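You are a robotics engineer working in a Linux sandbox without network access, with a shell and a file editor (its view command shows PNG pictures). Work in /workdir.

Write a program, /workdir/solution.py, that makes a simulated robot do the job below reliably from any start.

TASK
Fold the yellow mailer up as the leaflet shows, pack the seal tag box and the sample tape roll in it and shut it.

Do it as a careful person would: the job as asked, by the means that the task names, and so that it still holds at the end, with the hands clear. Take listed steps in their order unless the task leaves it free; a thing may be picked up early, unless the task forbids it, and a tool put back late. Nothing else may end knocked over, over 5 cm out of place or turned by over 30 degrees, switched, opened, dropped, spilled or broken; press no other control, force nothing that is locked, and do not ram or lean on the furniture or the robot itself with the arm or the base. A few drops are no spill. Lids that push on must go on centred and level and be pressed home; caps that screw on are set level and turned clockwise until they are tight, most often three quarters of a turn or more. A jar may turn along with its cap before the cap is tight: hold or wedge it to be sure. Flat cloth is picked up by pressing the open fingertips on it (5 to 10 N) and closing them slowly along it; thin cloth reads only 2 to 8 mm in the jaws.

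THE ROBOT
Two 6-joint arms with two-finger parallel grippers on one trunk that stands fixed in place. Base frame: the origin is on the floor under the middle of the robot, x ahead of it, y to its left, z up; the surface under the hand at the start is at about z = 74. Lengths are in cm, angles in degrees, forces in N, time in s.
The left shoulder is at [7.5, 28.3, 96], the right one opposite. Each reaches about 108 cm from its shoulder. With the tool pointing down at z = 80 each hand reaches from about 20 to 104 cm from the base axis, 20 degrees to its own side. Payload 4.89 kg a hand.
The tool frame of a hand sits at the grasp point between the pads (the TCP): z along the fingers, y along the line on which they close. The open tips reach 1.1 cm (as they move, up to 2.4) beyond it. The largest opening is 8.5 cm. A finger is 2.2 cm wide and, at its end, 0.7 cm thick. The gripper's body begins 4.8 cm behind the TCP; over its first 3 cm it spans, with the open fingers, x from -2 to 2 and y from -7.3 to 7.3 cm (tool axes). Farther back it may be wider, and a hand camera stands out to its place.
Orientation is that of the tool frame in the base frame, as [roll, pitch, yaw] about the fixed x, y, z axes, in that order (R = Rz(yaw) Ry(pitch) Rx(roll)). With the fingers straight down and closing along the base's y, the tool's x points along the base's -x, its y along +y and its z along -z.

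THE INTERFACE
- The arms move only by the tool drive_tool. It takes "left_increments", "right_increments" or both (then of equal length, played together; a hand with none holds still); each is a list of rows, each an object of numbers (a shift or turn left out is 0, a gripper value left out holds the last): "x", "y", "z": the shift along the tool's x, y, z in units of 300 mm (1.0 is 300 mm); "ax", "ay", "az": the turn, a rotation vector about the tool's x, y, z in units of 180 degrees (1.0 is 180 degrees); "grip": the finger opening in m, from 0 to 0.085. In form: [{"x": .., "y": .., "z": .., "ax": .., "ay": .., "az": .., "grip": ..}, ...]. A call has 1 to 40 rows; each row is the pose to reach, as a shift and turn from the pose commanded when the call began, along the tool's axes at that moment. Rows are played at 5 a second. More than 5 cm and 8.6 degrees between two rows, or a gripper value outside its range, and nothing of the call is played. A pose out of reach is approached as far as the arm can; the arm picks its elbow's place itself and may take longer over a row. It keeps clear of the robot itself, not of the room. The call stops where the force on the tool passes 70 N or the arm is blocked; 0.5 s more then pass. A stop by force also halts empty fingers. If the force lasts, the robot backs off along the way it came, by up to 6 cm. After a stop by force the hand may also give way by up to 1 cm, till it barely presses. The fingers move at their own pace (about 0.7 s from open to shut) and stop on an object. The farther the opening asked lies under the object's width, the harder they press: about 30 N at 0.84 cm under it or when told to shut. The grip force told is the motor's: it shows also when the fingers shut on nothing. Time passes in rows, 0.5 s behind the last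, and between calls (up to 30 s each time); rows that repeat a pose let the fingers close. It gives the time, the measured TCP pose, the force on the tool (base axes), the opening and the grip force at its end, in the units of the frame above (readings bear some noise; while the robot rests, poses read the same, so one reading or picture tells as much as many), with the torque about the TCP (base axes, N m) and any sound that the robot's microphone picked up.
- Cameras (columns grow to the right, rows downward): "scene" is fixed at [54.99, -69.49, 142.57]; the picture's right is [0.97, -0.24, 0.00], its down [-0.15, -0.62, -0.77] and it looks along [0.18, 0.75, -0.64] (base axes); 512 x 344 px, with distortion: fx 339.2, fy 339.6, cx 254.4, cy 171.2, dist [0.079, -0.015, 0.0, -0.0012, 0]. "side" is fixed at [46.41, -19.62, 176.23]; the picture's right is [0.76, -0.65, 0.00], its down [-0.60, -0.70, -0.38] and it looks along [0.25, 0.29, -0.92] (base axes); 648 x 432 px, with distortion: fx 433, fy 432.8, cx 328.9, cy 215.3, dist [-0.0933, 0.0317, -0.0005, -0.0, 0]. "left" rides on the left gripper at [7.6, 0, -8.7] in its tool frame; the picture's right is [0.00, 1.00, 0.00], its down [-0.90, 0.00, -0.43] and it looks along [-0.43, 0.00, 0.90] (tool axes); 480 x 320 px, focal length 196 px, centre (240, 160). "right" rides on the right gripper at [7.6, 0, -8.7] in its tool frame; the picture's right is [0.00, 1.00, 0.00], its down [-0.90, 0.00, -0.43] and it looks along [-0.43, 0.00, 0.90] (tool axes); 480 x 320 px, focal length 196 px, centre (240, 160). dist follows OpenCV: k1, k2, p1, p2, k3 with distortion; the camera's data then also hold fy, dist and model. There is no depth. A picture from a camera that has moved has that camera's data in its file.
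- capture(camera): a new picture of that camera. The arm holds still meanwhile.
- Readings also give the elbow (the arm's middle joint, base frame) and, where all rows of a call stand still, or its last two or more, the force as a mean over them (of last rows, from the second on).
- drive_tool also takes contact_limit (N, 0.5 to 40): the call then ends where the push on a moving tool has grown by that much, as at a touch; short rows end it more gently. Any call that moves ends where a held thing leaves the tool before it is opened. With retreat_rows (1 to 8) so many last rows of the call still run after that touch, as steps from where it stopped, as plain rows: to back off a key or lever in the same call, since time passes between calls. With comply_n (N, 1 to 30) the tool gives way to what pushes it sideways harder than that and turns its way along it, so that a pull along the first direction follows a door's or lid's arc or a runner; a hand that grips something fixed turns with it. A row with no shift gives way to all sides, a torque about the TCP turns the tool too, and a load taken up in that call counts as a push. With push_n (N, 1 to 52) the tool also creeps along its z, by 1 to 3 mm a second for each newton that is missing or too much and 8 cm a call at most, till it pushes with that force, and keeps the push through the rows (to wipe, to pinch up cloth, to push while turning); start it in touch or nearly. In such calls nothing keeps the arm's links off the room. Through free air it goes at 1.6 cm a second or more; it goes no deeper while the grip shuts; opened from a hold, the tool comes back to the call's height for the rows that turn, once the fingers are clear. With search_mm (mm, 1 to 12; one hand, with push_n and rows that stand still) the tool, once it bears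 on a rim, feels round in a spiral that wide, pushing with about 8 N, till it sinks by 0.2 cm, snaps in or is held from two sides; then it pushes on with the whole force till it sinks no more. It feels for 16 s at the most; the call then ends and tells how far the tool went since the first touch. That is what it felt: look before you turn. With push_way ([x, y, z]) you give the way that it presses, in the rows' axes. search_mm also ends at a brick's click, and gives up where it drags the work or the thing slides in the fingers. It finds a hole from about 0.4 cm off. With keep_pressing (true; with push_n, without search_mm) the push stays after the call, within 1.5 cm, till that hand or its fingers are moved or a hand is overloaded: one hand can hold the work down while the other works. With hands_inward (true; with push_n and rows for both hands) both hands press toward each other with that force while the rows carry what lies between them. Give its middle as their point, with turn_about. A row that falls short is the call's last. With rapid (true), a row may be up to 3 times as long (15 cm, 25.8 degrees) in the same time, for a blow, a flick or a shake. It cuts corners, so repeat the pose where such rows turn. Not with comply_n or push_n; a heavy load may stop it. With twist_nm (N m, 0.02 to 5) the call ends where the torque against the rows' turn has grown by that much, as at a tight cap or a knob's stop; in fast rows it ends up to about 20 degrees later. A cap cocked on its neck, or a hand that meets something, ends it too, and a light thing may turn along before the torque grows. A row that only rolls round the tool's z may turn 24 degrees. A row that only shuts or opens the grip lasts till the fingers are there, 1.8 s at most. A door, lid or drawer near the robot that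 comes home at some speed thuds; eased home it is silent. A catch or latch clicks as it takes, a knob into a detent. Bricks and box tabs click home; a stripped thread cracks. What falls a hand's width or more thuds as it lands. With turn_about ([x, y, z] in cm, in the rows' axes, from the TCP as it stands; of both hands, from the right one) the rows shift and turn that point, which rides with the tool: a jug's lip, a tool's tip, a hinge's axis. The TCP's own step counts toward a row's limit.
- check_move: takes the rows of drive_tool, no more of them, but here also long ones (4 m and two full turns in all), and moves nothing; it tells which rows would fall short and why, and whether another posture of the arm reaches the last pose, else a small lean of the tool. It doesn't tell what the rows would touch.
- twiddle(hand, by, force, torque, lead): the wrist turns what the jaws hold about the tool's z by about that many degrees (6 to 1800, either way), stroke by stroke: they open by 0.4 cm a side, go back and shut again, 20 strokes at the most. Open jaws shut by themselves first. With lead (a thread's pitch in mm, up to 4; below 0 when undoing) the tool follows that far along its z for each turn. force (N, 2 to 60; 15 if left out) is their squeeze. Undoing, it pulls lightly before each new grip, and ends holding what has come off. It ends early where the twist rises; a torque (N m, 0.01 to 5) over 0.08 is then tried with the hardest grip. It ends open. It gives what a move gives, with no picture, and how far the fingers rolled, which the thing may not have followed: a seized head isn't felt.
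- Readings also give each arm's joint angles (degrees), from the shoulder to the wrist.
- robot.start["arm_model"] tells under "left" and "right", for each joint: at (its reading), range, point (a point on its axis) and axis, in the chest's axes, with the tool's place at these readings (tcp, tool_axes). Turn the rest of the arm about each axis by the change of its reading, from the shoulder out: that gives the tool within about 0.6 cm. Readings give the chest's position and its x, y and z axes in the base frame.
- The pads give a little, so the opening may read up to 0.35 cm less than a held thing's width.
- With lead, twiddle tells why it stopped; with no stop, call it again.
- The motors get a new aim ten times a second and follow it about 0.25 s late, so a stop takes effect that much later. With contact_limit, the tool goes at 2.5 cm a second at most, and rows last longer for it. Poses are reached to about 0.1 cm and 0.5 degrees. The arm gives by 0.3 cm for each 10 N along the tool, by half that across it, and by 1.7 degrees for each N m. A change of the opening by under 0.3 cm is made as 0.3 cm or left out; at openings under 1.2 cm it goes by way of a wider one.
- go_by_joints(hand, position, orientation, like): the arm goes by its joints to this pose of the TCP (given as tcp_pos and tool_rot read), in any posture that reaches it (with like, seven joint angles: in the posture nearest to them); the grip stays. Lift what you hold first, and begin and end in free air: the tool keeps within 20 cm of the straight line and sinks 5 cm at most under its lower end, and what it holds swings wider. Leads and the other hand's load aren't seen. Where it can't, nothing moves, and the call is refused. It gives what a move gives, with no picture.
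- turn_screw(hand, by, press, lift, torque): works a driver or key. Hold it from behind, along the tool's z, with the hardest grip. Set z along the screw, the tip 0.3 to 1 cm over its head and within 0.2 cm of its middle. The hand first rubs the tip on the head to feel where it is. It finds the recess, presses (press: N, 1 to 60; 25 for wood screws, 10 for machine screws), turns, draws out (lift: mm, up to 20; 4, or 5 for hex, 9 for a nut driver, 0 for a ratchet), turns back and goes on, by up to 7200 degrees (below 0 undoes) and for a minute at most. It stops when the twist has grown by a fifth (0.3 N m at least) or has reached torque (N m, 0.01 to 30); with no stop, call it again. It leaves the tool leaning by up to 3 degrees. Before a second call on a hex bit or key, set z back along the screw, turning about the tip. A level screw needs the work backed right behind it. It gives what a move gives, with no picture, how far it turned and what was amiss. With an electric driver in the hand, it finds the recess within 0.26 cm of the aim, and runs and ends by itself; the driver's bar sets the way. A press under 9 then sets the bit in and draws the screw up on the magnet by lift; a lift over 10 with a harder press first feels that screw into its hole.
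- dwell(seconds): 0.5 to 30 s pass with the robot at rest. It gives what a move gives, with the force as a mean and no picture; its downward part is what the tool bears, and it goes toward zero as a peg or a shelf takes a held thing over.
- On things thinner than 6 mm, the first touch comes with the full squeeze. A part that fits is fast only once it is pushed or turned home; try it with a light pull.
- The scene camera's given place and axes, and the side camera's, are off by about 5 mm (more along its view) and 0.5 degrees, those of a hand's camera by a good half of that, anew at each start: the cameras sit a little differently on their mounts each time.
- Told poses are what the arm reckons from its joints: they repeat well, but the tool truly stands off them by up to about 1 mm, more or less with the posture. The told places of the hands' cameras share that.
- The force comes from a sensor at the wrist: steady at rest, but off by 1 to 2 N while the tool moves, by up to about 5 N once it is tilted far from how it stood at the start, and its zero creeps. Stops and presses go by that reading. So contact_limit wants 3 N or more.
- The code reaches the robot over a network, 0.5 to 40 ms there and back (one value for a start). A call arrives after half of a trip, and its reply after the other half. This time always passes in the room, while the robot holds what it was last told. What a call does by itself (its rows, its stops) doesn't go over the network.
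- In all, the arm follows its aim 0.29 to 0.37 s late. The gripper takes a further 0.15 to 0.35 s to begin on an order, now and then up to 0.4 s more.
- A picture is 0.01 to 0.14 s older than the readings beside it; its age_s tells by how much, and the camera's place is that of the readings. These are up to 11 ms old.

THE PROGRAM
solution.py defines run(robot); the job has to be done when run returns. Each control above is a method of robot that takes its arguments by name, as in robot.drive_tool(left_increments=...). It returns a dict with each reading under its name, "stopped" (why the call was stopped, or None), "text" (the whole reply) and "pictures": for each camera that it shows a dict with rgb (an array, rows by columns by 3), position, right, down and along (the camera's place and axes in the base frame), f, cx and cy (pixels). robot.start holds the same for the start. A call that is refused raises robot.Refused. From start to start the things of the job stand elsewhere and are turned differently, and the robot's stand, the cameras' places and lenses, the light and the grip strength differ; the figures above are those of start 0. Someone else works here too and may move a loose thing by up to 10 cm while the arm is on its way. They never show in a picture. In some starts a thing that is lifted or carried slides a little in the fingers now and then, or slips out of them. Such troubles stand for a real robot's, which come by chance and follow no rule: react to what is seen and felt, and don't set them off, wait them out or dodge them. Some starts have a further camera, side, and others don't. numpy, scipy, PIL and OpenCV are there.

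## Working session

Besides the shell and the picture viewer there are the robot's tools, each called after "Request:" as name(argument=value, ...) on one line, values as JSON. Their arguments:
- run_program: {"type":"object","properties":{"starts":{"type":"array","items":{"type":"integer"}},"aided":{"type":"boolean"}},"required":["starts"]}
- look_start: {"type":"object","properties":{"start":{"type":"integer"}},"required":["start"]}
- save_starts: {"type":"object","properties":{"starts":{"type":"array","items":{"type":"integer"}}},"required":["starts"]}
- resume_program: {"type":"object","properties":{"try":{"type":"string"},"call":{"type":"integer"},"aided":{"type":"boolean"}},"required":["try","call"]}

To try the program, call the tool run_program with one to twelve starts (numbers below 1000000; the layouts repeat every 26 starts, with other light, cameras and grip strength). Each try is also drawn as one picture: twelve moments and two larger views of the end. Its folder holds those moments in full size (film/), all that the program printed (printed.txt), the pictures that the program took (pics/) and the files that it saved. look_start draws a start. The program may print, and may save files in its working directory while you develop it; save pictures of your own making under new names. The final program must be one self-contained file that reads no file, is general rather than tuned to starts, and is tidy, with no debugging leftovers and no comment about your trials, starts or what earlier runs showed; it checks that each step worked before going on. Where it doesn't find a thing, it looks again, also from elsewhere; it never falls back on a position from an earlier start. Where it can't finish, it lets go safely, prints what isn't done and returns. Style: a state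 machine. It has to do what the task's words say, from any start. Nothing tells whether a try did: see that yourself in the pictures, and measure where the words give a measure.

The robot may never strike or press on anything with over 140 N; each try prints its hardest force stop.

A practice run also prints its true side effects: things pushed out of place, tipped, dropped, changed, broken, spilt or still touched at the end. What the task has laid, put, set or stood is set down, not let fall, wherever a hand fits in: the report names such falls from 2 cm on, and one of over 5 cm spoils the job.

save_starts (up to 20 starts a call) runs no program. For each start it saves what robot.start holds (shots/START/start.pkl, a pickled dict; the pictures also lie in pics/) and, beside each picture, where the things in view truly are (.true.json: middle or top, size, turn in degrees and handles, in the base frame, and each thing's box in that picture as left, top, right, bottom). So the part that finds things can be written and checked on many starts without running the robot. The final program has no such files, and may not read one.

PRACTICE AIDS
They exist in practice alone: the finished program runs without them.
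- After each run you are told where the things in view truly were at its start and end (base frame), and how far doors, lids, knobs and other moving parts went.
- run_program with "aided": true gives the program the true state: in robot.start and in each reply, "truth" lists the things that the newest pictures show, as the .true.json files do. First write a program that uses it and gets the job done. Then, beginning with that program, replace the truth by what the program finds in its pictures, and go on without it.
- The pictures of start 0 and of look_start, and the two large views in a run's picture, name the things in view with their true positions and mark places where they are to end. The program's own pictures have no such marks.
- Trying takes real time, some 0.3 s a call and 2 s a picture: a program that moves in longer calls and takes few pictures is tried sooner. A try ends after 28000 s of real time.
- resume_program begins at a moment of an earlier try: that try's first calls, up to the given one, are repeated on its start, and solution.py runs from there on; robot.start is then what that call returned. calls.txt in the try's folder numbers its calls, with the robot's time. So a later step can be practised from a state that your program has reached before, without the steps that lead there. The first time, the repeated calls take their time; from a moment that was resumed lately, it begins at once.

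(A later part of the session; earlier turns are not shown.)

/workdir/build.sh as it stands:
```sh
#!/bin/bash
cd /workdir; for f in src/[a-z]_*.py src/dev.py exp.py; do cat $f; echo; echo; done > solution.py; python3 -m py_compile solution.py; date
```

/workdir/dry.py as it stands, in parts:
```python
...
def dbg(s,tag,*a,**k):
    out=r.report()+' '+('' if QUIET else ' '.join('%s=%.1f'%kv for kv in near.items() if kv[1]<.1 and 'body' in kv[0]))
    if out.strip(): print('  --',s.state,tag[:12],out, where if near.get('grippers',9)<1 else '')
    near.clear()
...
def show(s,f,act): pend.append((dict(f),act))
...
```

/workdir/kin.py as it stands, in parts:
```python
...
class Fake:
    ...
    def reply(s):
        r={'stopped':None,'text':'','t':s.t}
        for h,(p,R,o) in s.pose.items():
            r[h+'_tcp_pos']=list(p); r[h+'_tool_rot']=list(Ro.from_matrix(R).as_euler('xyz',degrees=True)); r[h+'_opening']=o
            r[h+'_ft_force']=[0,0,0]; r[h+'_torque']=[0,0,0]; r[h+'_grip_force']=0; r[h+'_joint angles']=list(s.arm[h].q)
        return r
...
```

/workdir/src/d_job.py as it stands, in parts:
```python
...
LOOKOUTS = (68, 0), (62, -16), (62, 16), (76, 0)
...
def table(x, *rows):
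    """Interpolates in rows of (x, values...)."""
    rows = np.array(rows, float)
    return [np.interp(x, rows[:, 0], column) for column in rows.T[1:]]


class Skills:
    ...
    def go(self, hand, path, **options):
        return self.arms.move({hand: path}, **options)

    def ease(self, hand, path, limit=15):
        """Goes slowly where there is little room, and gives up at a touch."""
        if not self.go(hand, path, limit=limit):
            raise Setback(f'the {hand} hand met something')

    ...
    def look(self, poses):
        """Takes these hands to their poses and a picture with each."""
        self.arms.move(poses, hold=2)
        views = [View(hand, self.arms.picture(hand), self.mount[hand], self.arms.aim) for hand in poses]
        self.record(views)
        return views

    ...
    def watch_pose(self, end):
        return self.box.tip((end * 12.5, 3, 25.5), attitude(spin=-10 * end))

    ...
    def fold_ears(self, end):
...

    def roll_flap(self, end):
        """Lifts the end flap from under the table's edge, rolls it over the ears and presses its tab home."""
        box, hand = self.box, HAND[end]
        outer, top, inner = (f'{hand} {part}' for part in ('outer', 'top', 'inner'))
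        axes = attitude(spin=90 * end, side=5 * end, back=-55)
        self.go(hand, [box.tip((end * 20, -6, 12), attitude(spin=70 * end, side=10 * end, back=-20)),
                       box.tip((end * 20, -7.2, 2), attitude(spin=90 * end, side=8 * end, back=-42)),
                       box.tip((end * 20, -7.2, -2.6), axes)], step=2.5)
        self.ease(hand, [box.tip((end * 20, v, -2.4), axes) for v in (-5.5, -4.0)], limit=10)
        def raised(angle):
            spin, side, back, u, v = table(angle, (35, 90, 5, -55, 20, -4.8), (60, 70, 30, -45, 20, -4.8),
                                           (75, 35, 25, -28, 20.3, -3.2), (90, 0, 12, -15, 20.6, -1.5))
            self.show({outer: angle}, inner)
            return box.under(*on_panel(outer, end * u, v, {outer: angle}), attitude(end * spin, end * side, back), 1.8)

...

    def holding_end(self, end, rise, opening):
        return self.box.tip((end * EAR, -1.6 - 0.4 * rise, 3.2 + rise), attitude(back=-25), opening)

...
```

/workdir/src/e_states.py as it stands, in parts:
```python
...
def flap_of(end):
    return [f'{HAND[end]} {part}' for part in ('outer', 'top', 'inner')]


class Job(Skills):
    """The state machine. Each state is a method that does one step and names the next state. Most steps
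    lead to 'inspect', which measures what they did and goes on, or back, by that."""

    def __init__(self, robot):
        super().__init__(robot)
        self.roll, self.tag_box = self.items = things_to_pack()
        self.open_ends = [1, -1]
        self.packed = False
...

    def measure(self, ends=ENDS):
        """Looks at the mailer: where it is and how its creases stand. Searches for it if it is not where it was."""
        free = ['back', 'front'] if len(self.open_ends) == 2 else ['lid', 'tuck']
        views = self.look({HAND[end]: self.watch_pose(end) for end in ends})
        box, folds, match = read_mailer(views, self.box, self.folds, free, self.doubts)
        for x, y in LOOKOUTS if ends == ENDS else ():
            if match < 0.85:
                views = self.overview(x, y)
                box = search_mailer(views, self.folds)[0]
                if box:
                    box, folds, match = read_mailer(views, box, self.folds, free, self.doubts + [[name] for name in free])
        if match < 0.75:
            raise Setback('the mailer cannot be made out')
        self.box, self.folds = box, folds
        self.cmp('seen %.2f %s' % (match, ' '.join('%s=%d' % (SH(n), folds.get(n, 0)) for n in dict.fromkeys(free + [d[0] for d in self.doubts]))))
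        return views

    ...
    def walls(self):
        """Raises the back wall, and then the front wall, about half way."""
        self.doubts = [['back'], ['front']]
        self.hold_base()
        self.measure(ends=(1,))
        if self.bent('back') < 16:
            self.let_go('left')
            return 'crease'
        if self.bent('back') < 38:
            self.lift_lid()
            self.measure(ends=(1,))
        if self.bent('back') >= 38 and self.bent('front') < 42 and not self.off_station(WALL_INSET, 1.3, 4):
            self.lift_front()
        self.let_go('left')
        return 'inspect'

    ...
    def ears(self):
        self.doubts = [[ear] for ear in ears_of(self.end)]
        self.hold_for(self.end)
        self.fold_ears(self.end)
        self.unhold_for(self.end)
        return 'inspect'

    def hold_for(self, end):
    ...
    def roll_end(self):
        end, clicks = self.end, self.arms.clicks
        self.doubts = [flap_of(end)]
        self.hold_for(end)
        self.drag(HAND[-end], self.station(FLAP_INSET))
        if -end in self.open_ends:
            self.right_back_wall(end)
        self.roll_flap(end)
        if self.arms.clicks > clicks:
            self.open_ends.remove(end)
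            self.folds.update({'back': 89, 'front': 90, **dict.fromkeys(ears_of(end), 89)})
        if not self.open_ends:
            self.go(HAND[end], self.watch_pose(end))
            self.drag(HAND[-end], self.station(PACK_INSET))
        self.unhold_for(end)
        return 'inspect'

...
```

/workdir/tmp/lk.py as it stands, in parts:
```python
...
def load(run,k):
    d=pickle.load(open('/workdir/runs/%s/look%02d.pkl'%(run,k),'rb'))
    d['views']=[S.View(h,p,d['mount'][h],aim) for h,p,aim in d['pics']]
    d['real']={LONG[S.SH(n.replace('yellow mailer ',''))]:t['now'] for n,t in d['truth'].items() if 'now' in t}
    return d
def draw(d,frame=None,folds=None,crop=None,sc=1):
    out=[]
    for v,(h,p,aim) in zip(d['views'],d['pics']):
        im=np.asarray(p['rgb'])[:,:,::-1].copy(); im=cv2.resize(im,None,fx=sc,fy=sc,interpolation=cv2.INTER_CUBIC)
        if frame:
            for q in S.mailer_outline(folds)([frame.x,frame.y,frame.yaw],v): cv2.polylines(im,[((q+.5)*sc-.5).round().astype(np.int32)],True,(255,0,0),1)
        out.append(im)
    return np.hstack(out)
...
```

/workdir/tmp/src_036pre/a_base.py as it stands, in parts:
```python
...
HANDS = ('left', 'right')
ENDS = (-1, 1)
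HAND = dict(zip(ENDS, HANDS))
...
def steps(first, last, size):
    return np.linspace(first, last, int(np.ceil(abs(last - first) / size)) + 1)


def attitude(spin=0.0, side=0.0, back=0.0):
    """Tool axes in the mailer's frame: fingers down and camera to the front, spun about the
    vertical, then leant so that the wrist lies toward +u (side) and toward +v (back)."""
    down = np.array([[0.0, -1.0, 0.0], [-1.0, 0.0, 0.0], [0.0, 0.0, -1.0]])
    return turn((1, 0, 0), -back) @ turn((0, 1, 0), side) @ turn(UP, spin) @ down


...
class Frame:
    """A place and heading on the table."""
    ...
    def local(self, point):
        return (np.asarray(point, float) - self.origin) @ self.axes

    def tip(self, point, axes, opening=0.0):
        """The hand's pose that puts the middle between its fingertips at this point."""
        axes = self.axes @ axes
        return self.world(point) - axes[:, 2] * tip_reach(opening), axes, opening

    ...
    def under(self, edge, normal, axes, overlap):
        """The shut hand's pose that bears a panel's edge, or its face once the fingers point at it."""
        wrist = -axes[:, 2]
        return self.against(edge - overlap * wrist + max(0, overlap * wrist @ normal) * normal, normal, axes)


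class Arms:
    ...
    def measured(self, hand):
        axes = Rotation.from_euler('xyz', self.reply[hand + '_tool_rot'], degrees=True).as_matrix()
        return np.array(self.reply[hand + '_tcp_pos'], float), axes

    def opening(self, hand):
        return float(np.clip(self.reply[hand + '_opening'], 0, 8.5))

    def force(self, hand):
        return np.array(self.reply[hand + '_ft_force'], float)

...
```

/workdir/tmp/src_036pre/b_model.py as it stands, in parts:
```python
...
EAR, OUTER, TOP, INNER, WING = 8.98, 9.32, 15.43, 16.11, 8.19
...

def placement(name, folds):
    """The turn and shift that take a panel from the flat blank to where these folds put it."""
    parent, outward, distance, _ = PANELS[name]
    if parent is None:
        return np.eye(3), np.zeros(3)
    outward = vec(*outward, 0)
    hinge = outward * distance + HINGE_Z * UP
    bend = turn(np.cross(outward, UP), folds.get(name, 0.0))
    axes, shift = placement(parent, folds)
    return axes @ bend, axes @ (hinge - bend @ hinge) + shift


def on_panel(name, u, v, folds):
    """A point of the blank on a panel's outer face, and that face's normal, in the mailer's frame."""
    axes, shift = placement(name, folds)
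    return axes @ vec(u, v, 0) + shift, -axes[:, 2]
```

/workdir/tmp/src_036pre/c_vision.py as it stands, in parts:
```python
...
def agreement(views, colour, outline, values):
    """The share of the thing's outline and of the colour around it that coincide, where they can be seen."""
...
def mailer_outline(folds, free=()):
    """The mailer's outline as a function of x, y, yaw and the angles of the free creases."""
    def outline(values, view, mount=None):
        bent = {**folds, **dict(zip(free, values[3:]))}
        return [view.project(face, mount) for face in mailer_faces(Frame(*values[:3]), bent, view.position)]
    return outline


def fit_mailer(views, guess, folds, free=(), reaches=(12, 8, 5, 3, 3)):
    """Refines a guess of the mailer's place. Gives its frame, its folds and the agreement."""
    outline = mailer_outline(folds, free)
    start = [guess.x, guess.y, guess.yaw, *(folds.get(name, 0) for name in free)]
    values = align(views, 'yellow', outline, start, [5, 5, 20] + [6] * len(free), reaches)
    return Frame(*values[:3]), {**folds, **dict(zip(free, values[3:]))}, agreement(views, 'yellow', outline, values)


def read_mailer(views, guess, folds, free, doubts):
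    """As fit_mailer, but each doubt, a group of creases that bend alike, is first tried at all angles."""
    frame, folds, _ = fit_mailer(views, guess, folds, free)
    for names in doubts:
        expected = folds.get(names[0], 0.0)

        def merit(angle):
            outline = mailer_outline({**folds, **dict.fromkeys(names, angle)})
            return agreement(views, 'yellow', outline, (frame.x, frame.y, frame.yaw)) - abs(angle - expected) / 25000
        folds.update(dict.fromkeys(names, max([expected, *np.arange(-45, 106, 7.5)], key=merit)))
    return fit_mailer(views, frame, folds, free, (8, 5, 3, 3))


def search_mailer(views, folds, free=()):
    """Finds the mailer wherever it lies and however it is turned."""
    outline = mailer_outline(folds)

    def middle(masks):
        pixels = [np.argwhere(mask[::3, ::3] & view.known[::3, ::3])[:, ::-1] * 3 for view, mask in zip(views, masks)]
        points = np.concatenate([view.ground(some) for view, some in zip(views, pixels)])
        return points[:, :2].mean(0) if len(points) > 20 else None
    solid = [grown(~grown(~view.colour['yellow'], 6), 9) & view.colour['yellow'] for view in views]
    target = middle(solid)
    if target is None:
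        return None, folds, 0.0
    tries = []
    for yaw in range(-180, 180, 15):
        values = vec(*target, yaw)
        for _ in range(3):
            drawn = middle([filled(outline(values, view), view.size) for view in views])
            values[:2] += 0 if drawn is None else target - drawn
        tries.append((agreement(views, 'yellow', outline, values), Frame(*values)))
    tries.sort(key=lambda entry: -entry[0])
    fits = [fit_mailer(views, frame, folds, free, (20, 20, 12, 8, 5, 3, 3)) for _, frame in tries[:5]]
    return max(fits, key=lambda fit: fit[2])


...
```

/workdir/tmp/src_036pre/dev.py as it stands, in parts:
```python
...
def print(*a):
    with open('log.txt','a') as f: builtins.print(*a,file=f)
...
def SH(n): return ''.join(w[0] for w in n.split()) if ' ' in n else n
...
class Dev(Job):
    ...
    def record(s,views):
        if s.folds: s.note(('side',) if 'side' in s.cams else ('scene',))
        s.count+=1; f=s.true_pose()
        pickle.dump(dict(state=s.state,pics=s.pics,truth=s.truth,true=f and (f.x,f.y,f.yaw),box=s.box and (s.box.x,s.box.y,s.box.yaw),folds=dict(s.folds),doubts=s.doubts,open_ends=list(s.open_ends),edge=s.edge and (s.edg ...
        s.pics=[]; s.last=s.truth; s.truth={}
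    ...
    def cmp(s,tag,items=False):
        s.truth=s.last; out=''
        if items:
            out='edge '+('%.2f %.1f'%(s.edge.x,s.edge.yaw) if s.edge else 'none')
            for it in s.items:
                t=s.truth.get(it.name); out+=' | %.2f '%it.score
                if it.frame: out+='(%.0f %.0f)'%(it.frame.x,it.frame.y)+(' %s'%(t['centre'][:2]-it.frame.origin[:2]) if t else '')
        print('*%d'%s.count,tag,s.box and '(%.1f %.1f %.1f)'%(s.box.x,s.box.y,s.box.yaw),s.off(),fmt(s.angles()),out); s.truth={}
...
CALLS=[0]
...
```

View /workdir/runs/036_start0/film.png

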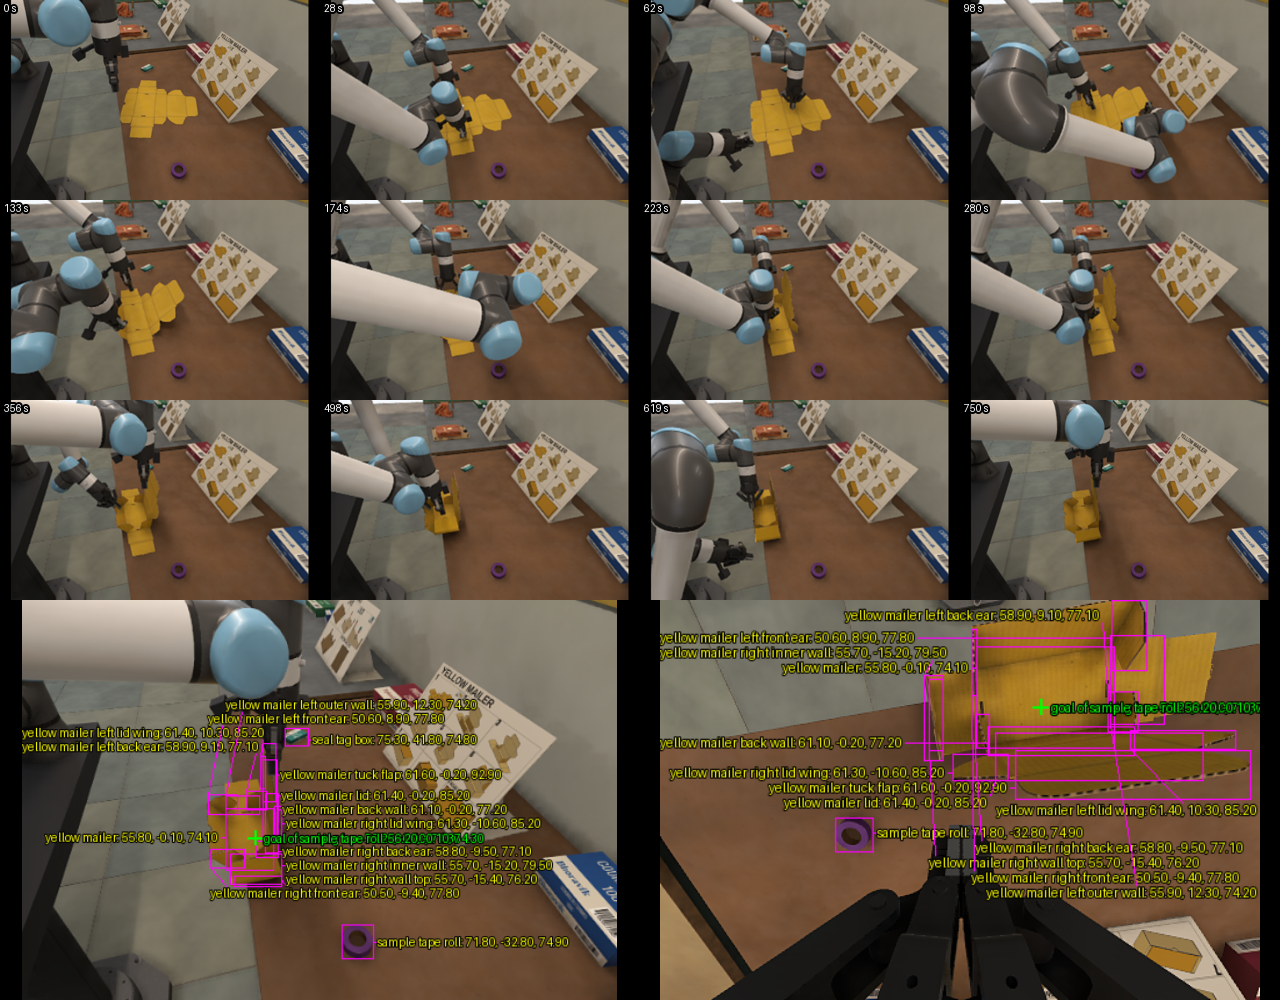

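```bash
cd /workdir && grep -n -e 'joints allow' -e 'out of reach' runs/036_start*/log.txt | cut -c1-220 | head -20; sed -n 150,185p runs/036_start0/calls.txt | cut -c1-200; grep -n "lift d" -B3 runs/036_start0/log.txt | head -8 | cut -c1-200
```

```text
runs/036_start0/log.txt:46:   # right hand out of reach, approached as far as the arm can: row 21 (row 21: the arm would meet the robot's body; short by 1.9 cm and 5.0 degrees)
150 353.1 s drive_tool
151 355.6 s drive_tool
152 359.8 s drive_tool
153 359.8 s capture
154 362.4 s drive_tool
155 365.5 s drive_tool
156 369.0 s drive_tool
157 369.1 s capture
158 372.2 s drive_tool
159 372.2 s capture
160 377.2 s drive_tool
161 379.2 s drive_tool
162 387.1 s drive_tool
163 387.2 s capture
164 390.9 s drive_tool
165 393.8 s drive_tool
166 393.9 s capture
167 398.4 s drive_tool
168 398.4 s capture
169 400.0 s drive_tool
170 401.5 s drive_tool
171 403.4 s drive_tool
172 403.5 s capture
173 406.4 s drive_tool
174 406.5 s capture
175 408.0 s drive_tool
176 408.1 s capture
177 409.6 s drive_tool
178 409.6 s capture
179 411.1 s drive_tool
180 411.2 s capture
181 412.7 s drive_tool
182 412.8 s capture
183 414.7 s drive_tool
184 414.7 s capture
185 416.9 s drive_tool
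44-  back pushed d[-0.05 -0.08] -0.2 t1 bw=93 lid=5  L [ 0. -1.  1.] R [ 0. -0.  0.]
45-  back free d[-0.05 -0.01] -0.3 lid=1  L [0. 0. 2.] R [ 0. -0. -0.]
46-   # right hand out of reach, approached as far as the arm can: row 21 (row 21: the arm would meet the robot's body; short by 1.9 cm and 5.0 degrees)
47:  lift d[-0.01 -0.02] 0.2 bw=86 row=20  L [ 1. -1.  2.] R [-0.  1. -0.]
--
60-  front upright d[ 0.12 -0.02] -0.1 t1   L [-0. -0.  0.] R [-1.  0.  0.]
61-  back pushed d[ 0.1  -0.08] -0.8 bw=91  L [ 1. -1.  0.] R [-0.  0. -0.]
62-  back free d[ 0.12 -0.07] -0.5   L [ 1. -0.  2.] R [ 0. -0. -0.]
```

```bash
cd /workdir && cat tmp/lk.py; ls runs/036_start0/pics | sed -n 30,60p | tr '\n' ' '; python3 tmp/lk.py 036_start0:12 036_start4:16
```

```text
import sys,pickle,numpy as np,cv2
sys.path[:0]=['/workdir']
import solution as S
LONG={'bw':'back','fw':'front','lid':'lid','tf':'tuck'}
for h in S.HANDS:
    c=h[0]; LONG.update({c+'be':h+' back ear',c+'fe':h+' front ear',c+'lw':h+' wing',c+'ow':h+' outer',c+'wt':h+' top',c+'iw':h+' inner'})
def load(run,k):
    d=pickle.load(open('/workdir/runs/%s/look%02d.pkl'%(run,k),'rb'))
    d['views']=[S.View(h,p,d['mount'][h],aim) for h,p,aim in d['pics']]
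    d['real']={LONG[S.SH(n.replace('yellow mailer ',''))]:t['now'] for n,t in d['truth'].items() if 'now' in t}
    return d
def draw(d,frame=None,folds=None,crop=None,sc=1):
    out=[]
    for v,(h,p,aim) in zip(d['views'],d['pics']):
        im=np.asarray(p['rgb'])[:,:,::-1].copy(); im=cv2.resize(im,None,fx=sc,fy=sc,interpolation=cv2.INTER_CUBIC)
        if frame:
            for q in S.mailer_outline(folds)([frame.x,frame.y,frame.yaw],v): cv2.polylines(im,[((q+.5)*sc-.5).round().astype(np.int32)],True,(255,0,0),1)
        out.append(im)
    return np.hstack(out)
if __name__=='__main__':
    rows=[draw(load(a.split(':')[0],int(a.split(':')[1]))) for a in sys.argv[1:]]
    w=max(r.shape[1] for r in rows); cv2.imwrite('/workdir/tmp/a.png',np.vstack([np.pad(r,((0,0),(0,w-r.shape[1]),(0,0))) for r in rows]))
031_left.png 032_right.json 032_right.png 043_side.json 043_side.png 055_right.json 055_right.png 056_side.json 056_side.png 061_side.json 061_side.png 066_right.json 066_right.png 067_side.json 067_side.png 074_side.json 074_side.png 080_left.json 080_left.png 081_right.json 081_right.png 082_side.json 082_side.png 094_side.json 094_side.png 101_left.json 101_left.png 102_right.json 102_right.png 103_side.json 103_side.png 
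```

View /workdir/tmp/a.png

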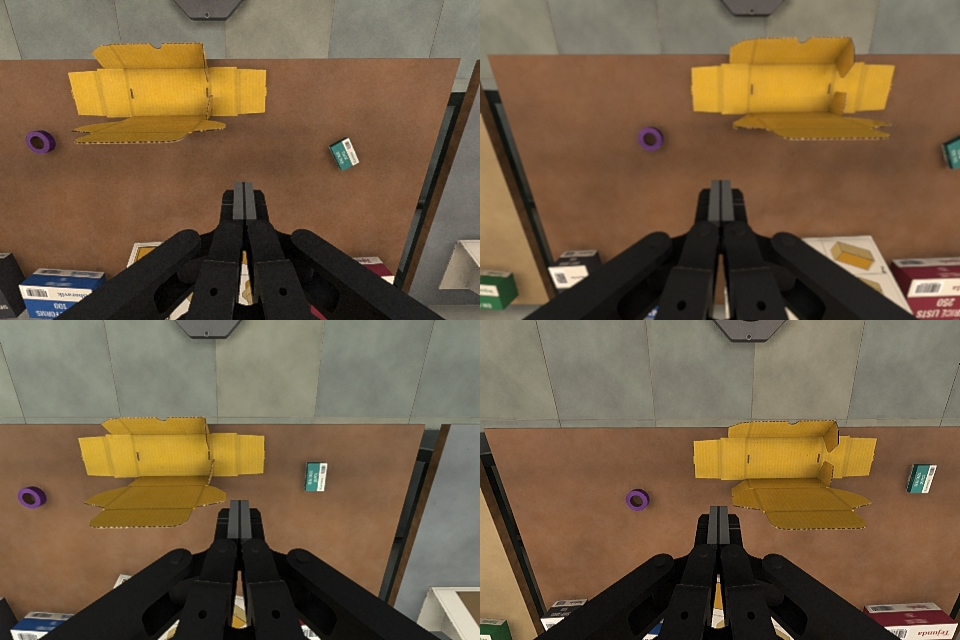

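```bash
cd /workdir && cat > tmp/t2.py <<'E'
import sys; sys.path[:0]=['/workdir/tmp']
from lk import *
rows=[]
for a in sys.argv[1:]:
    run,k=a.split(':'); d=load(run,int(k))
    free=['back','front'] if len(d['open_ends'])==2 else ['lid','tuck']
    box,folds,m=S.read_mailer(d['views'],S.Frame(*d['box']),d['folds'],free,d['doubts'])
    print(a,d['doubts'],'%.2f'%m,{S.SH(n):(round(d['folds'].get(n,0)),round(v),round(d['real'].get(n,-99))) for n,v in folds.items()})
    rows.append(draw(d,box,folds))
cv2.imwrite('/workdir/tmp/a.png',np.vstack(rows))
E
python3 tmp/t2.py 036_start0:11 036_start4:15
```

```text
036_start0:11 [['left back ear'], ['left front ear']] 0.75 {'back': (95, 95, 85), 'front': (53, 49, -99), 'lbe': (86, 86, 78), 'rbe': (-38, -38, -36), 'lfe': (86, 86, 85)}
036_start4:15 [['left back ear'], ['left front ear']] 0.76 {'back': (95, 95, 85), 'front': (53, 51, -99), 'lbe': (86, 86, 78), 'rbe': (-38, -38, -36), 'lfe': (86, 86, 86)}
```

View /workdir/tmp/a.png

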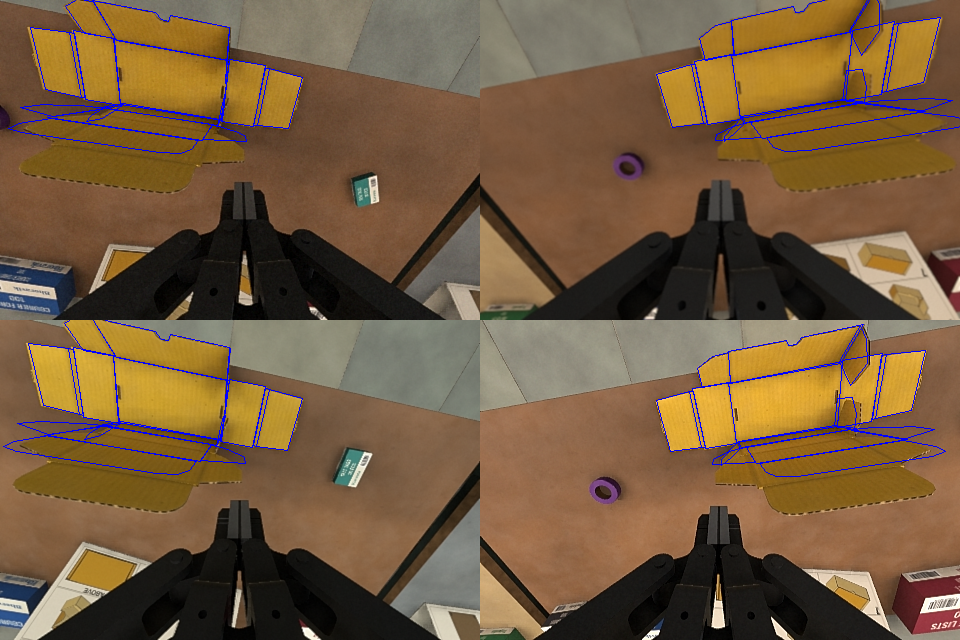

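```bash
cd /workdir
cat > mkres.py <<'E'
import sys,pickle,numpy as np
d=pickle.load(open('/workdir/runs/%s/look%02d.pkl'%(sys.argv[1],int(sys.argv[2])),'rb')); r=lambda v:[round(float(x),3) for x in v]
print('''def _first(s):
    CALLS[0]=%d; s.count=%s; s.box=Frame(*%s); s.edge=Frame(*%s); s.open_ends=%s; s.doubts=%s; s.packed=%s; s.cams=['side','scene'] if %s else ['scene']; s.aided=True
    s.folds=%s; s.mount={h:np.array(m) for h,m in %s.items()}
    for h in HANDS: s.arms.aim[h]=s.arms.aim[h][:2]+(0.0 if s.arms.opening(h)<.2 else s.arms.opening(h),)
    return 'inspect'
Dev.first_state=_first'''%(d['call'],sys.argv[2],r(d['box']),r(d['edge']),d['open_ends'],d['doubts'],d.get('packed',False),'side' in ' '.join(__import__('os').listdir('/workdir/runs/%s/pics'%sys.argv[1])),{k:round(float(v)) for k,v in d['folds'].items()},{h:r(m) for h,m in d['mount'].items()}))
print('call',d['call'],file=sys.stderr)
E
python3 - <<'E'
s=open('src/dev.py').read()
s=s.replace("mount=s.mount,","mount=s.mount,packed=s.packed,")
open('src/dev.py','w').write(s)
s=open('src/c_vision.py').read()
old=s[s.index('def read_mailer'):s.index('def search_mailer')]
new='''def read_mailer(views, guess, folds, free, doubts):
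    """As fit_mailer, but the free creases are first tried at angles near those expected, and each doubt,
    a group of creases that bend alike, at all angles."""
    frame, folds = fit_mailer(views, guess, folds)[0], dict(folds)
    trials = [([name], folds.get(name, 0.0) + np.arange(-15, 16, 3)) for name in free if [name] not in doubts]
    for names, angles in trials + [(names, np.arange(-45, 106, 5)) for names in doubts]:
        expected = folds.get(names[0], 0.0)

        def merit(angle):
            outline = mailer_outline({**folds, **dict.fromkeys(names, angle)})
            return agreement(views, 'yellow', outline, (frame.x, frame.y, frame.yaw)) - abs(angle - expected) / 15000
        folds.update(dict.fromkeys(names, max([expected, *angles], key=merit)))
    return fit_mailer(views, frame, folds, free)


'''
s=s.replace(old,new)
open('src/c_vision.py','w').write(s)
s=open('src/e_states.py').read()
old=s[s.index('    def measure(self'):s.index('        box, folds, match = read_mailer(views, self.box')]
new='''    def measure(self, poses=None):
        """Looks at the mailer: where it is and how its creases stand. With both hands free, it also
        searches for a mailer that is not where it was."""
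        free = ['back', 'front'] if len(self.open_ends) == 2 else ['lid', 'tuck']
        views = self.look(poses or {HAND[end]: self.watch_pose(end) for end in ENDS})
'''
s=s.replace(old,new)
s=s.replace("for x, y in LOOKOUTS if ends == ENDS else ():","for x, y in () if poses else LOOKOUTS:")
s=s.replace("search_mailer(views, self.folds)[0]\n                if box:\n                    box, folds, match = read_mailer(views, box, self.folds, free, self.doubts + [[name] for name in free])",
 "search_mailer(views, self.folds)[0]\n                if box:\n                    box, folds, match = read_mailer(views, box, self.folds, free, [[name] for name in free] + self.doubts)")
s=s.replace("self.measure(ends=(1,))","self.measure({'right': self.watch_pose(1)})")
s=s.replace("""        self.fold_ears(self.end)
""","""        self.fold_ears(self.end)
        self.measure({HAND[self.end]: self.box.tip((self.end * 19, 2, 16), attitude(spin=90 * self.end, side=15 * self.end))})
        self.doubts = []
""")
s=s.replace("        self.box, self.folds = box, folds\n        self.cmp('seen","        self.box, self.folds = box, folds\n        self.cmp('seen")
open('src/e_states.py','w').write(s)
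s=open('src/d_job.py').read()
s=s.replace("""(35, 90, 5, -55, 20, -4.8), (60, 70, 30, -45, 20, -4.8),
                                           (75, 35, 25, -28, 20.3, -3.2), (90, 0, 12, -15, 20.6, -1.5))""","""(30, 90, 5, -55, 20, -4.8), (55, 74, 32, -38, 20, -4.8),
                                           (72, 40, 28, -25, 20.3, -3.2), (90, 0, 12, -15, 20.6, -1.5))""")
open('src/d_job.py','w').write(s)
E
./build.sh; for r in 036_start0 036_start4 036_start19; do python3 - <<E
import sys,glob,time; sys.path[:0]=['/workdir/tmp']
from lk import *
for k in range(7,20):
    try: d=load('$r',k)
    except: continue
    if d['state'] not in('inspect','walls'): continue
    t=time.time(); box,folds,m=S.read_mailer(d['views'],S.Frame(*d['box']),d['folds'],['back','front'],d['doubts'])
    print(k,'%.2f %.1fs'%(m,time.time()-t),' '.join('%s=%d/%d'%(S.SH(n),folds.get(n,0),d['real'].get(n,-99)) for n in ['back','front']+[x[0] for x in d['doubts'] if ' ' in x[0]]),end=' | ')
print()
E
done
```

```text
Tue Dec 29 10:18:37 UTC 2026
7 0.97 0.5s back=25/24 front=-1/1 | 8 0.98 0.5s back=40/38 front=-1/1 | 9 0.97 0.9s back=39/37 front=48/-99 | 10 0.97 0.8s back=95/94 front=47/-99 | 11 0.97 0.8s back=84/84 front=49/-99 lbe=86/78 lfe=85/84 | 12 0.96 0.7s back=84/84 front=50/-99 lbe=86/78 lfe=86/84 | 13 0.97 0.8s back=80/80 front=49/-99 lbe=86/83 lfe=90/89 | 14 0.97 0.8s back=76/76 front=49/-99 rbe=86/81 rfe=85/82 | 15 0.97 0.5s back=85/85 front=48/-99 ro=10/-99 | 16 0.97 0.6s back=85/85 front=49/-99 ro=45/49 | 17 0.95 0.6s back=87/87 front=48/-99 ro=35/-99 | 18 0.96 0.6s back=89/88 front=48/-99 ro=35/-99 | 19 0.96 0.6s back=87/87 front=48/-99 ro=30/-99 | 
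11 0.98 0.3s back=25/24 front=-5/1 | 12 0.98 0.3s back=39/38 front=-4/1 | 13 0.96 0.7s back=39/38 front=49/-99 | 14 0.97 0.5s back=94/94 front=49/-99 | 15 0.97 0.7s back=84/84 front=50/-99 lbe=86/77 lfe=85/86 | 16 0.97 0.7s back=84/-99 front=50/-99 lbe=86/77 lfe=86/86 | 17 0.96 1.0s back=77/77 front=50/-99 rbe=85/79 rfe=86/83 | 18 0.97 0.8s back=84/84 front=49/-99 ro=50/49 | 19 0.96 0.6s back=87/87 front=49/-99 ro=40/20 | 
10 0.98 0.4s back=27/25 front=0/1 | 11 0.98 0.4s back=40/38 front=0/1 | 12 0.98 0.8s back=39/37 front=48/-99 | 13 0.97 0.5s back=94/94 front=47/-99 | 14 0.97 0.8s back=83/83 front=50/-99 lbe=86/77 lfe=85/83 | 15 0.96 1.0s back=83/-99 front=51/-99 lbe=86/77 lfe=86/83 | 16 0.97 1.1s back=80/80 front=50/-99 rbe=86/79 rfe=86/84 | 17 0.96 0.9s back=85/85 front=49/-99 ro=50/50 | 18 0.96 0.8s back=87/87 front=49/-99 ro=40/22 | 19 0.95 0.8s back=86/86 front=49/-99 ro=40/13 | 
```

```bash
cd /workdir && python3 - <<'E'
s=open('src/d_job.py').read()
old=s[s.index('    def roll_flap(self'):s.index('    def holding_end')]
new='''    def lift_flap(self, end):
        """Lifts the end flap from under the table's edge till it stands against the ears."""
        box, hand = self.box, HAND[end]
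        outer = hand + ' outer'
        axes = attitude(spin=90 * end, side=5 * end, back=-55)
        self.go(hand, [box.tip((end * 20, -6, 12), attitude(spin=70 * end, side=10 * end, back=-20)),
                       box.tip((end * 20, -7.2, 2), attitude(spin=90 * end, side=8 * end, back=-42)),
                       box.tip((end * 20, -7.2, -2.6), axes)], step=2.5)
        self.ease(hand, [box.tip((end * 20, v, -2.4), axes) for v in (-5.5, -4.0)], limit=10)

        def raised(angle):
            spin, side, back, u, v = table(angle, (30, 90, 5, -55, 20, -4.8), (55, 74, 32, -38, 20, -4.8),
                                           (72, 40, 28, -25, 20.3, -3.2), (90, 0, 12, -15, 20.6, -1.5))
            self.show({outer: angle}, hand + ' inner')
            return box.under(*on_panel(outer, end * u, v, {outer: angle}), attitude(end * spin, end * side, back), 1.8)
        self.go(hand, [raised(x) for x in steps(0, 90, 5)], step=1.4, swing=7)
        self.dbg('lift')

    def roll_flap(self, end):
        """Rolls the upright flap over the ears between the fingers and presses its tab home."""
        box, hand, clicks = self.box, HAND[end], self.arms.clicks

        def astride(z, opening, side=0.0):
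            self.show(dict.fromkeys(flap_of(end), 90), ' '.join(flap_of(end)))
            v, back = table(z, (1.9, *self.LOW[end]), (3.6, -0.7, -15), (8, -1.5, -15))
            return box.tip((end * EAR, v, z), attitude(side=end * side, back=back), opening)
        self.go(hand, [astride(9.8, 0, 8), astride(8.3, 6, 8)], step=0.3, hold=3)
        self.go(hand, [astride(3.6, 6, 6), astride(1.9, 6)], step=0.7)
        self.dbg('in')
        for _ in range(3):
            self.go(hand, [astride(1.9, 4.5), astride(1.9, 3.0), astride(2.0, 1.8), astride(2.1, 0, 2)], step=0.1, hold=5)
            self.dbg('pinch %.1f %.1f' % (self.arms.opening(hand), self.arms.reply[hand + '_grip_force']))
            if self.arms.opening(hand) < 1.2:
                break
        for z in (1.7, 1.3, 1.0, 0.7, 0.4, 0.1):
            self.go(hand, astride(z, 0, 2), step=0.2, hold=2)
            self.dbg('down %.1f %.2f' % (z, box.local(self.arms.measured(hand)[0] + 2.4 * self.arms.measured(hand)[1][:, 2])[2]))
            if self.arms.clicks > clicks and self.arms.force(hand)[2] > 42:
                break
        self.go(hand, astride(1.9, 0), step=0.5)
        self.go(hand, astride(1.9, 2.6), hold=3)
        self.go(hand, [astride(3.6, 2.6), astride(10, 2.6)], step=2)
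        self.folds.update(dict.fromkeys(flap_of(end), 90))
        self.dbg('free')
    LOW = {1: (-0.3, -15), -1: (3.0, -33)}

'''
s=s.replace(old,new)
t=open('src/e_states.py').read()
i=t.index('class Job'); head=t[:i]; t=t[i:]
t=t.replace("        self.roll_flap(end)\n","        self.lift_flap(end)\n        self.roll_flap(end)\n")
open('src/e_states.py','w').write(t); open('src/d_job.py','w').write(s)
m=open('src/b_model.py').read()
m=m.replace('def placement(',head+'def placement(')
open('src/b_model.py','w').write(m)
E
: > exp.py; ./build.sh; python3 dry.py 0 crease pack | grep roll_end; python3 mkres.py 036_start19 16 > exp.py; echo "VISITS['roll_end']=2" >> exp.py; ./build.sh
```

```text
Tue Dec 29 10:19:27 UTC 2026
  -- roll_end lift Rj4=7.6  
  -- roll_end down 0.4 0.4  Rbody:right_inner=0.1 
  -- roll_end down 0.1 0.1  Rbody:right_inner=0.1 
  -- roll_end lift Lj4=7.7  
  -- roll_end down 1.7 1.7  Lbody:left_inner=0.1 
  -- roll_end down 1.3 1.3  Lbody:left_inner=0.1 
  -- roll_end down 1.0 1.0  Lbody:left_inner=0.1 
  -- roll_end down 0.7 0.7  Lbody:left_inner=0.0 
  -- roll_end down 0.4 0.4  Lbody:left_inner=0.0 
  -- roll_end down 0.1 0.1  Lbody:left_inner=0.0 
0 53.2 t=321 crease walls overfold ears ears roll_end roll_end
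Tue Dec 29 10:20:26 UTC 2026call 146
```

Request:
resume_program(try="036_start19", call=146, aided=true)

```text
start 19: the program ran to its end; ended at 763 s after 331 calls; force stops 0; side effects: none; picture: runs/037_start19/film.png
truly, at the start (base frame, cm): yellow mailer middle [78.0, 8.0, 74.1], turned -103.0 degrees; seal tag box middle [68.1, 27.9, 74.8], turned 145.0 degrees; yellow mailer inside top [78.4, 7.9, 74.3], turned -103.0 degrees; sample tape roll middle [78.1, -21.2, 74.9], turned -95.0 degrees; yellow mailer left front ear middle [72.7, 20.8, 74.1], turned to -0.0 degrees (shut 90.0, open 0.0); yellow mailer front wall middle [70.1, 9.8, 74.1], turned to 0.0 degrees (shut 90.0, open 0.0); yellow mailer left wall top middle [81.5, 23.4, 74.1], turned to -0.0 degrees (shut 90.0, open 0.0); yellow mailer left inner wall middle [82.3, 26.6, 74.1], turned to -0.0 degrees (shut 90.0, open 0.0); yellow mailer left outer wall middle [80.8, 20.1, 74.1], turned to -0.0 degrees (shut 90.0, open 0.0); yellow mailer right front ear middle [67.7, -1.2, 74.1], turned to -0.0 degrees (shut 90.0, open 0.0); yellow mailer left back ear middle [88.4, 17.2, 74.1], turned to 0.0 degrees (shut 90.0, open 0.0)
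truly, at the end (base frame, cm): yellow mailer middle [66.6, -0.3, 74.1], turned -90.0 degrees; seal tag box middle [67.1, 2.0, 75.1], turned 180.0 degrees; yellow mailer inside top [67.0, -0.3, 74.3], turned -90.0 degrees; sample tape roll middle [67.0, -5.0, 75.2], turned -119.0 degrees; yellow mailer tuck flap middle [71.8, -0.2, 92.9], turned to 1.0 degrees (shut 90.0, open 0.0); yellow mailer right lid wing middle [71.9, -10.7, 85.3], turned to 0.0 degrees (shut 90.0, open 0.0); yellow mailer left lid wing middle [71.8, 10.2, 85.2], turned to 0.1 degrees (shut 90.0, open 0.0); yellow mailer lid middle [71.8, -0.2, 85.2], turned to 0.9 degrees (shut 90.0, open 0.0); yellow mailer right wall top middle [66.7, -9.3, 80.3], turned to 83.3 degrees (shut 90.0, open 0.0); yellow mailer left wall top middle [66.6, 8.8, 80.3], turned to 83.5 degrees (shut 90.0, open 0.0); yellow mailer right inner wall middle [66.7, -8.9, 77.4], turned to 96.0 degrees (shut 90.0, open 0.0); yellow mailer right outer wall middle [66.7, -9.6, 77.2], turned to 89.6 degrees (shut 90.0, open 0.0); yellow mailer left outer wall middle [66.6, 9.1, 77.2], turned to 89.6 degrees (shut 90.0, open 0.0); yellow mailer left inner wall middle [66.6, 8.4, 77.4], turned to 95.8 degrees (shut 90.0, open 0.0); yellow mailer back wall middle [71.8, -0.2, 77.2], turned to 89.3 degrees (shut 90.0, open 0.0); yellow mailer front wall middle [61.4, -0.3, 77.2], turned to 89.4 degrees (shut 90.0, open 0.0)
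truly, parts that move: yellow mailer left front ear turns from 90 (shut) to 0 (open) degrees: -0 at the start, -0 to 153.1 on the way, 89.4 at the end; yellow mailer front wall turns from 90 (shut) to 0 (open) degrees: 0 at the start, 0 to 102.2 on the way, 89.4 at the end; yellow mailer left wall top turns from 90 (shut) to 0 (open) degrees: -0 at the start, -0.2 to 98.1 on the way, 83.5 at the end; yellow mailer left inner wall turns from 90 (shut) to 0 (open) degrees: -0 at the start, -0 to 110.3 on the way, 95.8 at the end; yellow mailer left outer wall turns from 90 (shut) to 0 (open) degrees: -0 at the start, -0 to 90.4 on the way, 89.6 at the end; yellow mailer right front ear turns from 90 (shut) to 0 (open) degrees: -0 at the start, -0 to 155.3 on the way, 89.4 at the end; yellow mailer left back ear turns from 90 (shut) to 0 (open) degrees: 0 at the start, -69.2 to 141.9 on the way, 89.4 at the end; yellow mailer right inner wall turns from 90 (shut) to 0 (open) degrees: -0 at the start, -0 to 109.3 on the way, 96 at the end
```

```bash
cd /workdir; ./lg 037_start19 170
```

```text
*17 seen 0.97 back=80 front=49 rbe=85 rfe=85 (65.3 0.4 -88.3) d[ 0.06 -0.09] 0.2 bw=80 lbe=77 lfe=84 lwt=1 rbe=80 rfe=85 
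== roll_end 1 t=321 c=150
 pinched 0.29 L[3 0 1] R [ 0 -0 0]
 front upright d[0.03 0.07] -0.1 bw=81 fw=90 lbe=77 lfe=84 rfe=85 L[1 1 2] R [-0 -0 0]
 back pushed d[0.08 0.07] 0.1 bw=93 lid=6 L[-0 0 0] R [0 0 0]
 back free d[0.08 0.07] 0.1 t1 lid=1 rbe=80 L[-0 0 1] R [ 0 0 -0]
 lift d[0.04 0.1 ] 0.4 t1 bw=86 rbe=89 rfe=89 riw=4 row=89 rwt=5 L[0 0 2] R [ 1 1 -0]
 in d[0.04 0.1 ] 0.4 riw=53 rwt=98 L[1 1 1] R [-1 0 1]
 pinch 1.0 20.7 d[0.12 0.08] -0.2 riw=109 rwt=71 L[ 3 -0 4] R [-2 1 -3]
 down 1.7 1.81 d[0.08 0.06] 0.0 L[ 2 -0 1] R [-1 0 3]
 down 1.3 1.81 d[0.08 0.08] 0.3 L[2 1 0] R [-0 -1 11]
 down 1.0 1.79 d[0.06 0.08] 0.4 L[2 1 2] R [ 1 -2 18]
 down 0.7 1.74 d[0.04 0.1 ] 0.4 riw=105 rwt=75 L[1 2 1] R [ 2 -4 24]
 # heard: click
 down 0.4 1.66 d[0.04 0.1 ] 0.4 bw=88 riw=98 rwt=82 L[1 1 1] R [ 2 -3 26]
 down 0.1 1.53 d[0.04 0.1 ] 0.4 rwt=84 L[2 1 1] R [-0 -3 30]
 free d[0.08 0.06] 0.0 t1 riw=95 L[1 1 1] R [ 0 0 -0]
*18 seen 0.95 lid=-1 tuck=2 ro=85 (60.9 0.1 -90.4) d[0.2 0.04] 0.3 bw=89 lbe=77 lfe=84 rbe=89 rfe=89 riw=95 row=90 rwt=84 
== roll_end -1 t=400 c=193
 pinched 0.97 L[0 0 0] R [ 0 1 -1]
 lift d[0.07 0.16] 0.1 fw=89 lbe=89 lfe=89 liw=4 low=88 lwt=5 L[0 1 0] R [ 1 1 -1]
 in d[0.08 0.21] -0.2 liw=55 lwt=98 L[ 3 -1 2] R [-1 1 -0]
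 pinch 1.0 20.9 d[-0 -0.14] 1.3 liw=110 lwt=70 L[ 3 3 -2] R [-0 -3 2]
 down 1.7 1.90 d[0.03 0.03] 0.7 t1 L[ 4 -1 6] R [-1 -1 1]
 down 1.3 1.87 d[0.06 0.03] 0.6 L[ 4 -0 12] R [-1 -1 0]
 down 1.0 1.85 d[0.06 0.06] 0.6 L[ 3 -2 17] R [-0 -1 0]
 down 0.7 1.80 d[0.09 0.08] 0.3 liw=105 lwt=75 L[ 2 -4 22] R [-0 -1 0]
 # heard: click
 down 0.4 1.73 d[0.09 0.08] 0.3 t1 liw=99 lwt=81 L[ 4 -4 26] R [-1 1 0]
 down 0.1 1.54 d[0.09 0.08] 0.3 t1 liw=97 lwt=84 L[ 4 -3 30] R [-0 -0 1]
 free d[0.07 0.11] 0.3 L[ 1 -0 0] R [ 1 0 -1]
*19 seen 0.95 lid=0 tuck=0 lo=90 (66.7 0.2 -89.9) d[ 0.29 -0.07] 0.5 lbe=89 liw=96 low=90 lwt=84 rbe=89 riw=96 row=90 rwt=83 
 sample tape roll 0.82 [33.92 9.24] L[0 0 1] R [ 0 -0 0]
== pack t=461 c=230
 grip 5.57 20.4 L[0 0 0] R [0 0 0]
 STOP row 11 (right hand): the held thing left the tool; the commanded pose is now the measured
*21 seen 0.95 lid=0 tuck=1 (66.7 0.1 -89.9) d[ 0.24 -0.07] 0.5 lbe=89 liw=96 low=90 lwt=84 rbe=89 riw=96 row=90 rwt=83 
 sample tape roll 0.89 [19.6 1.18] L[0 0 0] R [-0 -0 0]
== pack t=481 c=244
 grip 5.61 19.9 L[0 0 0] R [0 0 0]
 set down 0.00 L[0 0 0] R [1 1 3]
*23 seen 0.91 lid=0 tuck=1 (66.7 0.1 -89.9) d[ 0.26 -0.08] 0.5 lbe=89 liw=96 low=90 lwt=84 rbe=89 riw=96 row=90 rwt=83 
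 sample tape roll 0.74 [1.33 0.25] L[0 0 1] R [ 0 0 -0]
== make_room t=505 c=259
*24 seen 0.91 lid=0 tuck=0 (66.7 -0.0 -89.8) d[ 0.23 -0.05] 0.1 lbe=89 liw=96 low=90 lwt=84 rbe=89 riw=96 row=90 rwt=83 
 sample tape roll 0.70 [4.83 0.41] L[0 0 0] R [0 0 0]
 seal tag box 0.88 [-36.32 -0.49] L[0 0 0] R [0 0 0]
== pack t=518 c=268
 grip 4.55 11.0 L[1 0 1] R [ 0 -0 0]
 set down 0.00 L[1 1 3] R [ 0 -1 0]
inspect: the mailer cannot be made out
== recover t=561 c=299
inspect: the mailer cannot be made out
== recover t=587 c=321
inspect: the mailer cannot be made out
== recover t=610 c=343
inspect: the mailer cannot be made out
== recover t=632 c=365
inspect: the mailer cannot be made out
== recover t=657 c=387
inspect: the mailer cannot be made out
== recover t=681 c=409
inspect: the mailer cannot be made out
== recover t=707 c=431
inspect: the mailer cannot be made out
== recover t=732 c=453
inspect: the mailer cannot be made out
== recover t=757 c=475
Not done: packing and shutting the mailer, as the step "recover" did not work.
```

```bash
cd /workdir
python3 tmp/t2.py 037_start19:24 037_start19:26; python3 tmp/t2.py 037_start19:26 037_start19:27
```

```text
037_start19:24 [] 0.91 {'back': (89, 89, -99), 'front': (90, 90, -99), 'lbe': (89, 89, 89), 'rbe': (89, 89, 89), 'lfe': (89, 89, -99), 'rfe': (89, 89, -99), 'ro': (85, 85, 90), 'rt': (85, 85, 83), 'ri': (85, 85, 96), 'lid': (0, 1, 1), 'tuck': (1, 0, 1), 'lo': (90, 90, 90), 'lt': (90, 90, 84), 'li': (90, 90, 96)}
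037_start19:26 [] 0.84 {'back': (89, 89, -99), 'front': (90, 90, -99), 'lbe': (89, 89, 89), 'rbe': (89, 89, 89), 'lfe': (89, 89, -99), 'rfe': (89, 89, -99), 'ro': (85, 85, 90), 'rt': (85, 85, 83), 'ri': (85, 85, 96), 'lid': (1, 0, 1), 'tuck': (0, 1, 1), 'lo': (90, 90, 90), 'lt': (90, 90, 84), 'li': (90, 90, 96)}
037_start19:26 [] 0.84 {'back': (89, 89, -99), 'front': (90, 90, -99), 'lbe': (89, 89, 89), 'rbe': (89, 89, 89), 'lfe': (89, 89, -99), 'rfe': (89, 89, -99), 'ro': (85, 85, 90), 'rt': (85, 85, 83), 'ri': (85, 85, 96), 'lid': (1, 0, 1), 'tuck': (0, 1, 1), 'lo': (90, 90, 90), 'lt': (90, 90, 84), 'li': (90, 90, 96)}
037_start19:27 [] 0.80 {'back': (89, 89, -99), 'front': (90, 90, -99), 'lbe': (89, 89, 89), 'rbe': (89, 89, 89), 'lfe': (89, 89, -99), 'rfe': (89, 89, -99), 'ro': (85, 85, 90), 'rt': (85, 85, 83), 'ri': (85, 85, 96), 'lid': (1, 1, 1), 'tuck': (0, 0, 1), 'lo': (90, 90, 90), 'lt': (90, 90, 84), 'li': (90, 90, 96)}
```

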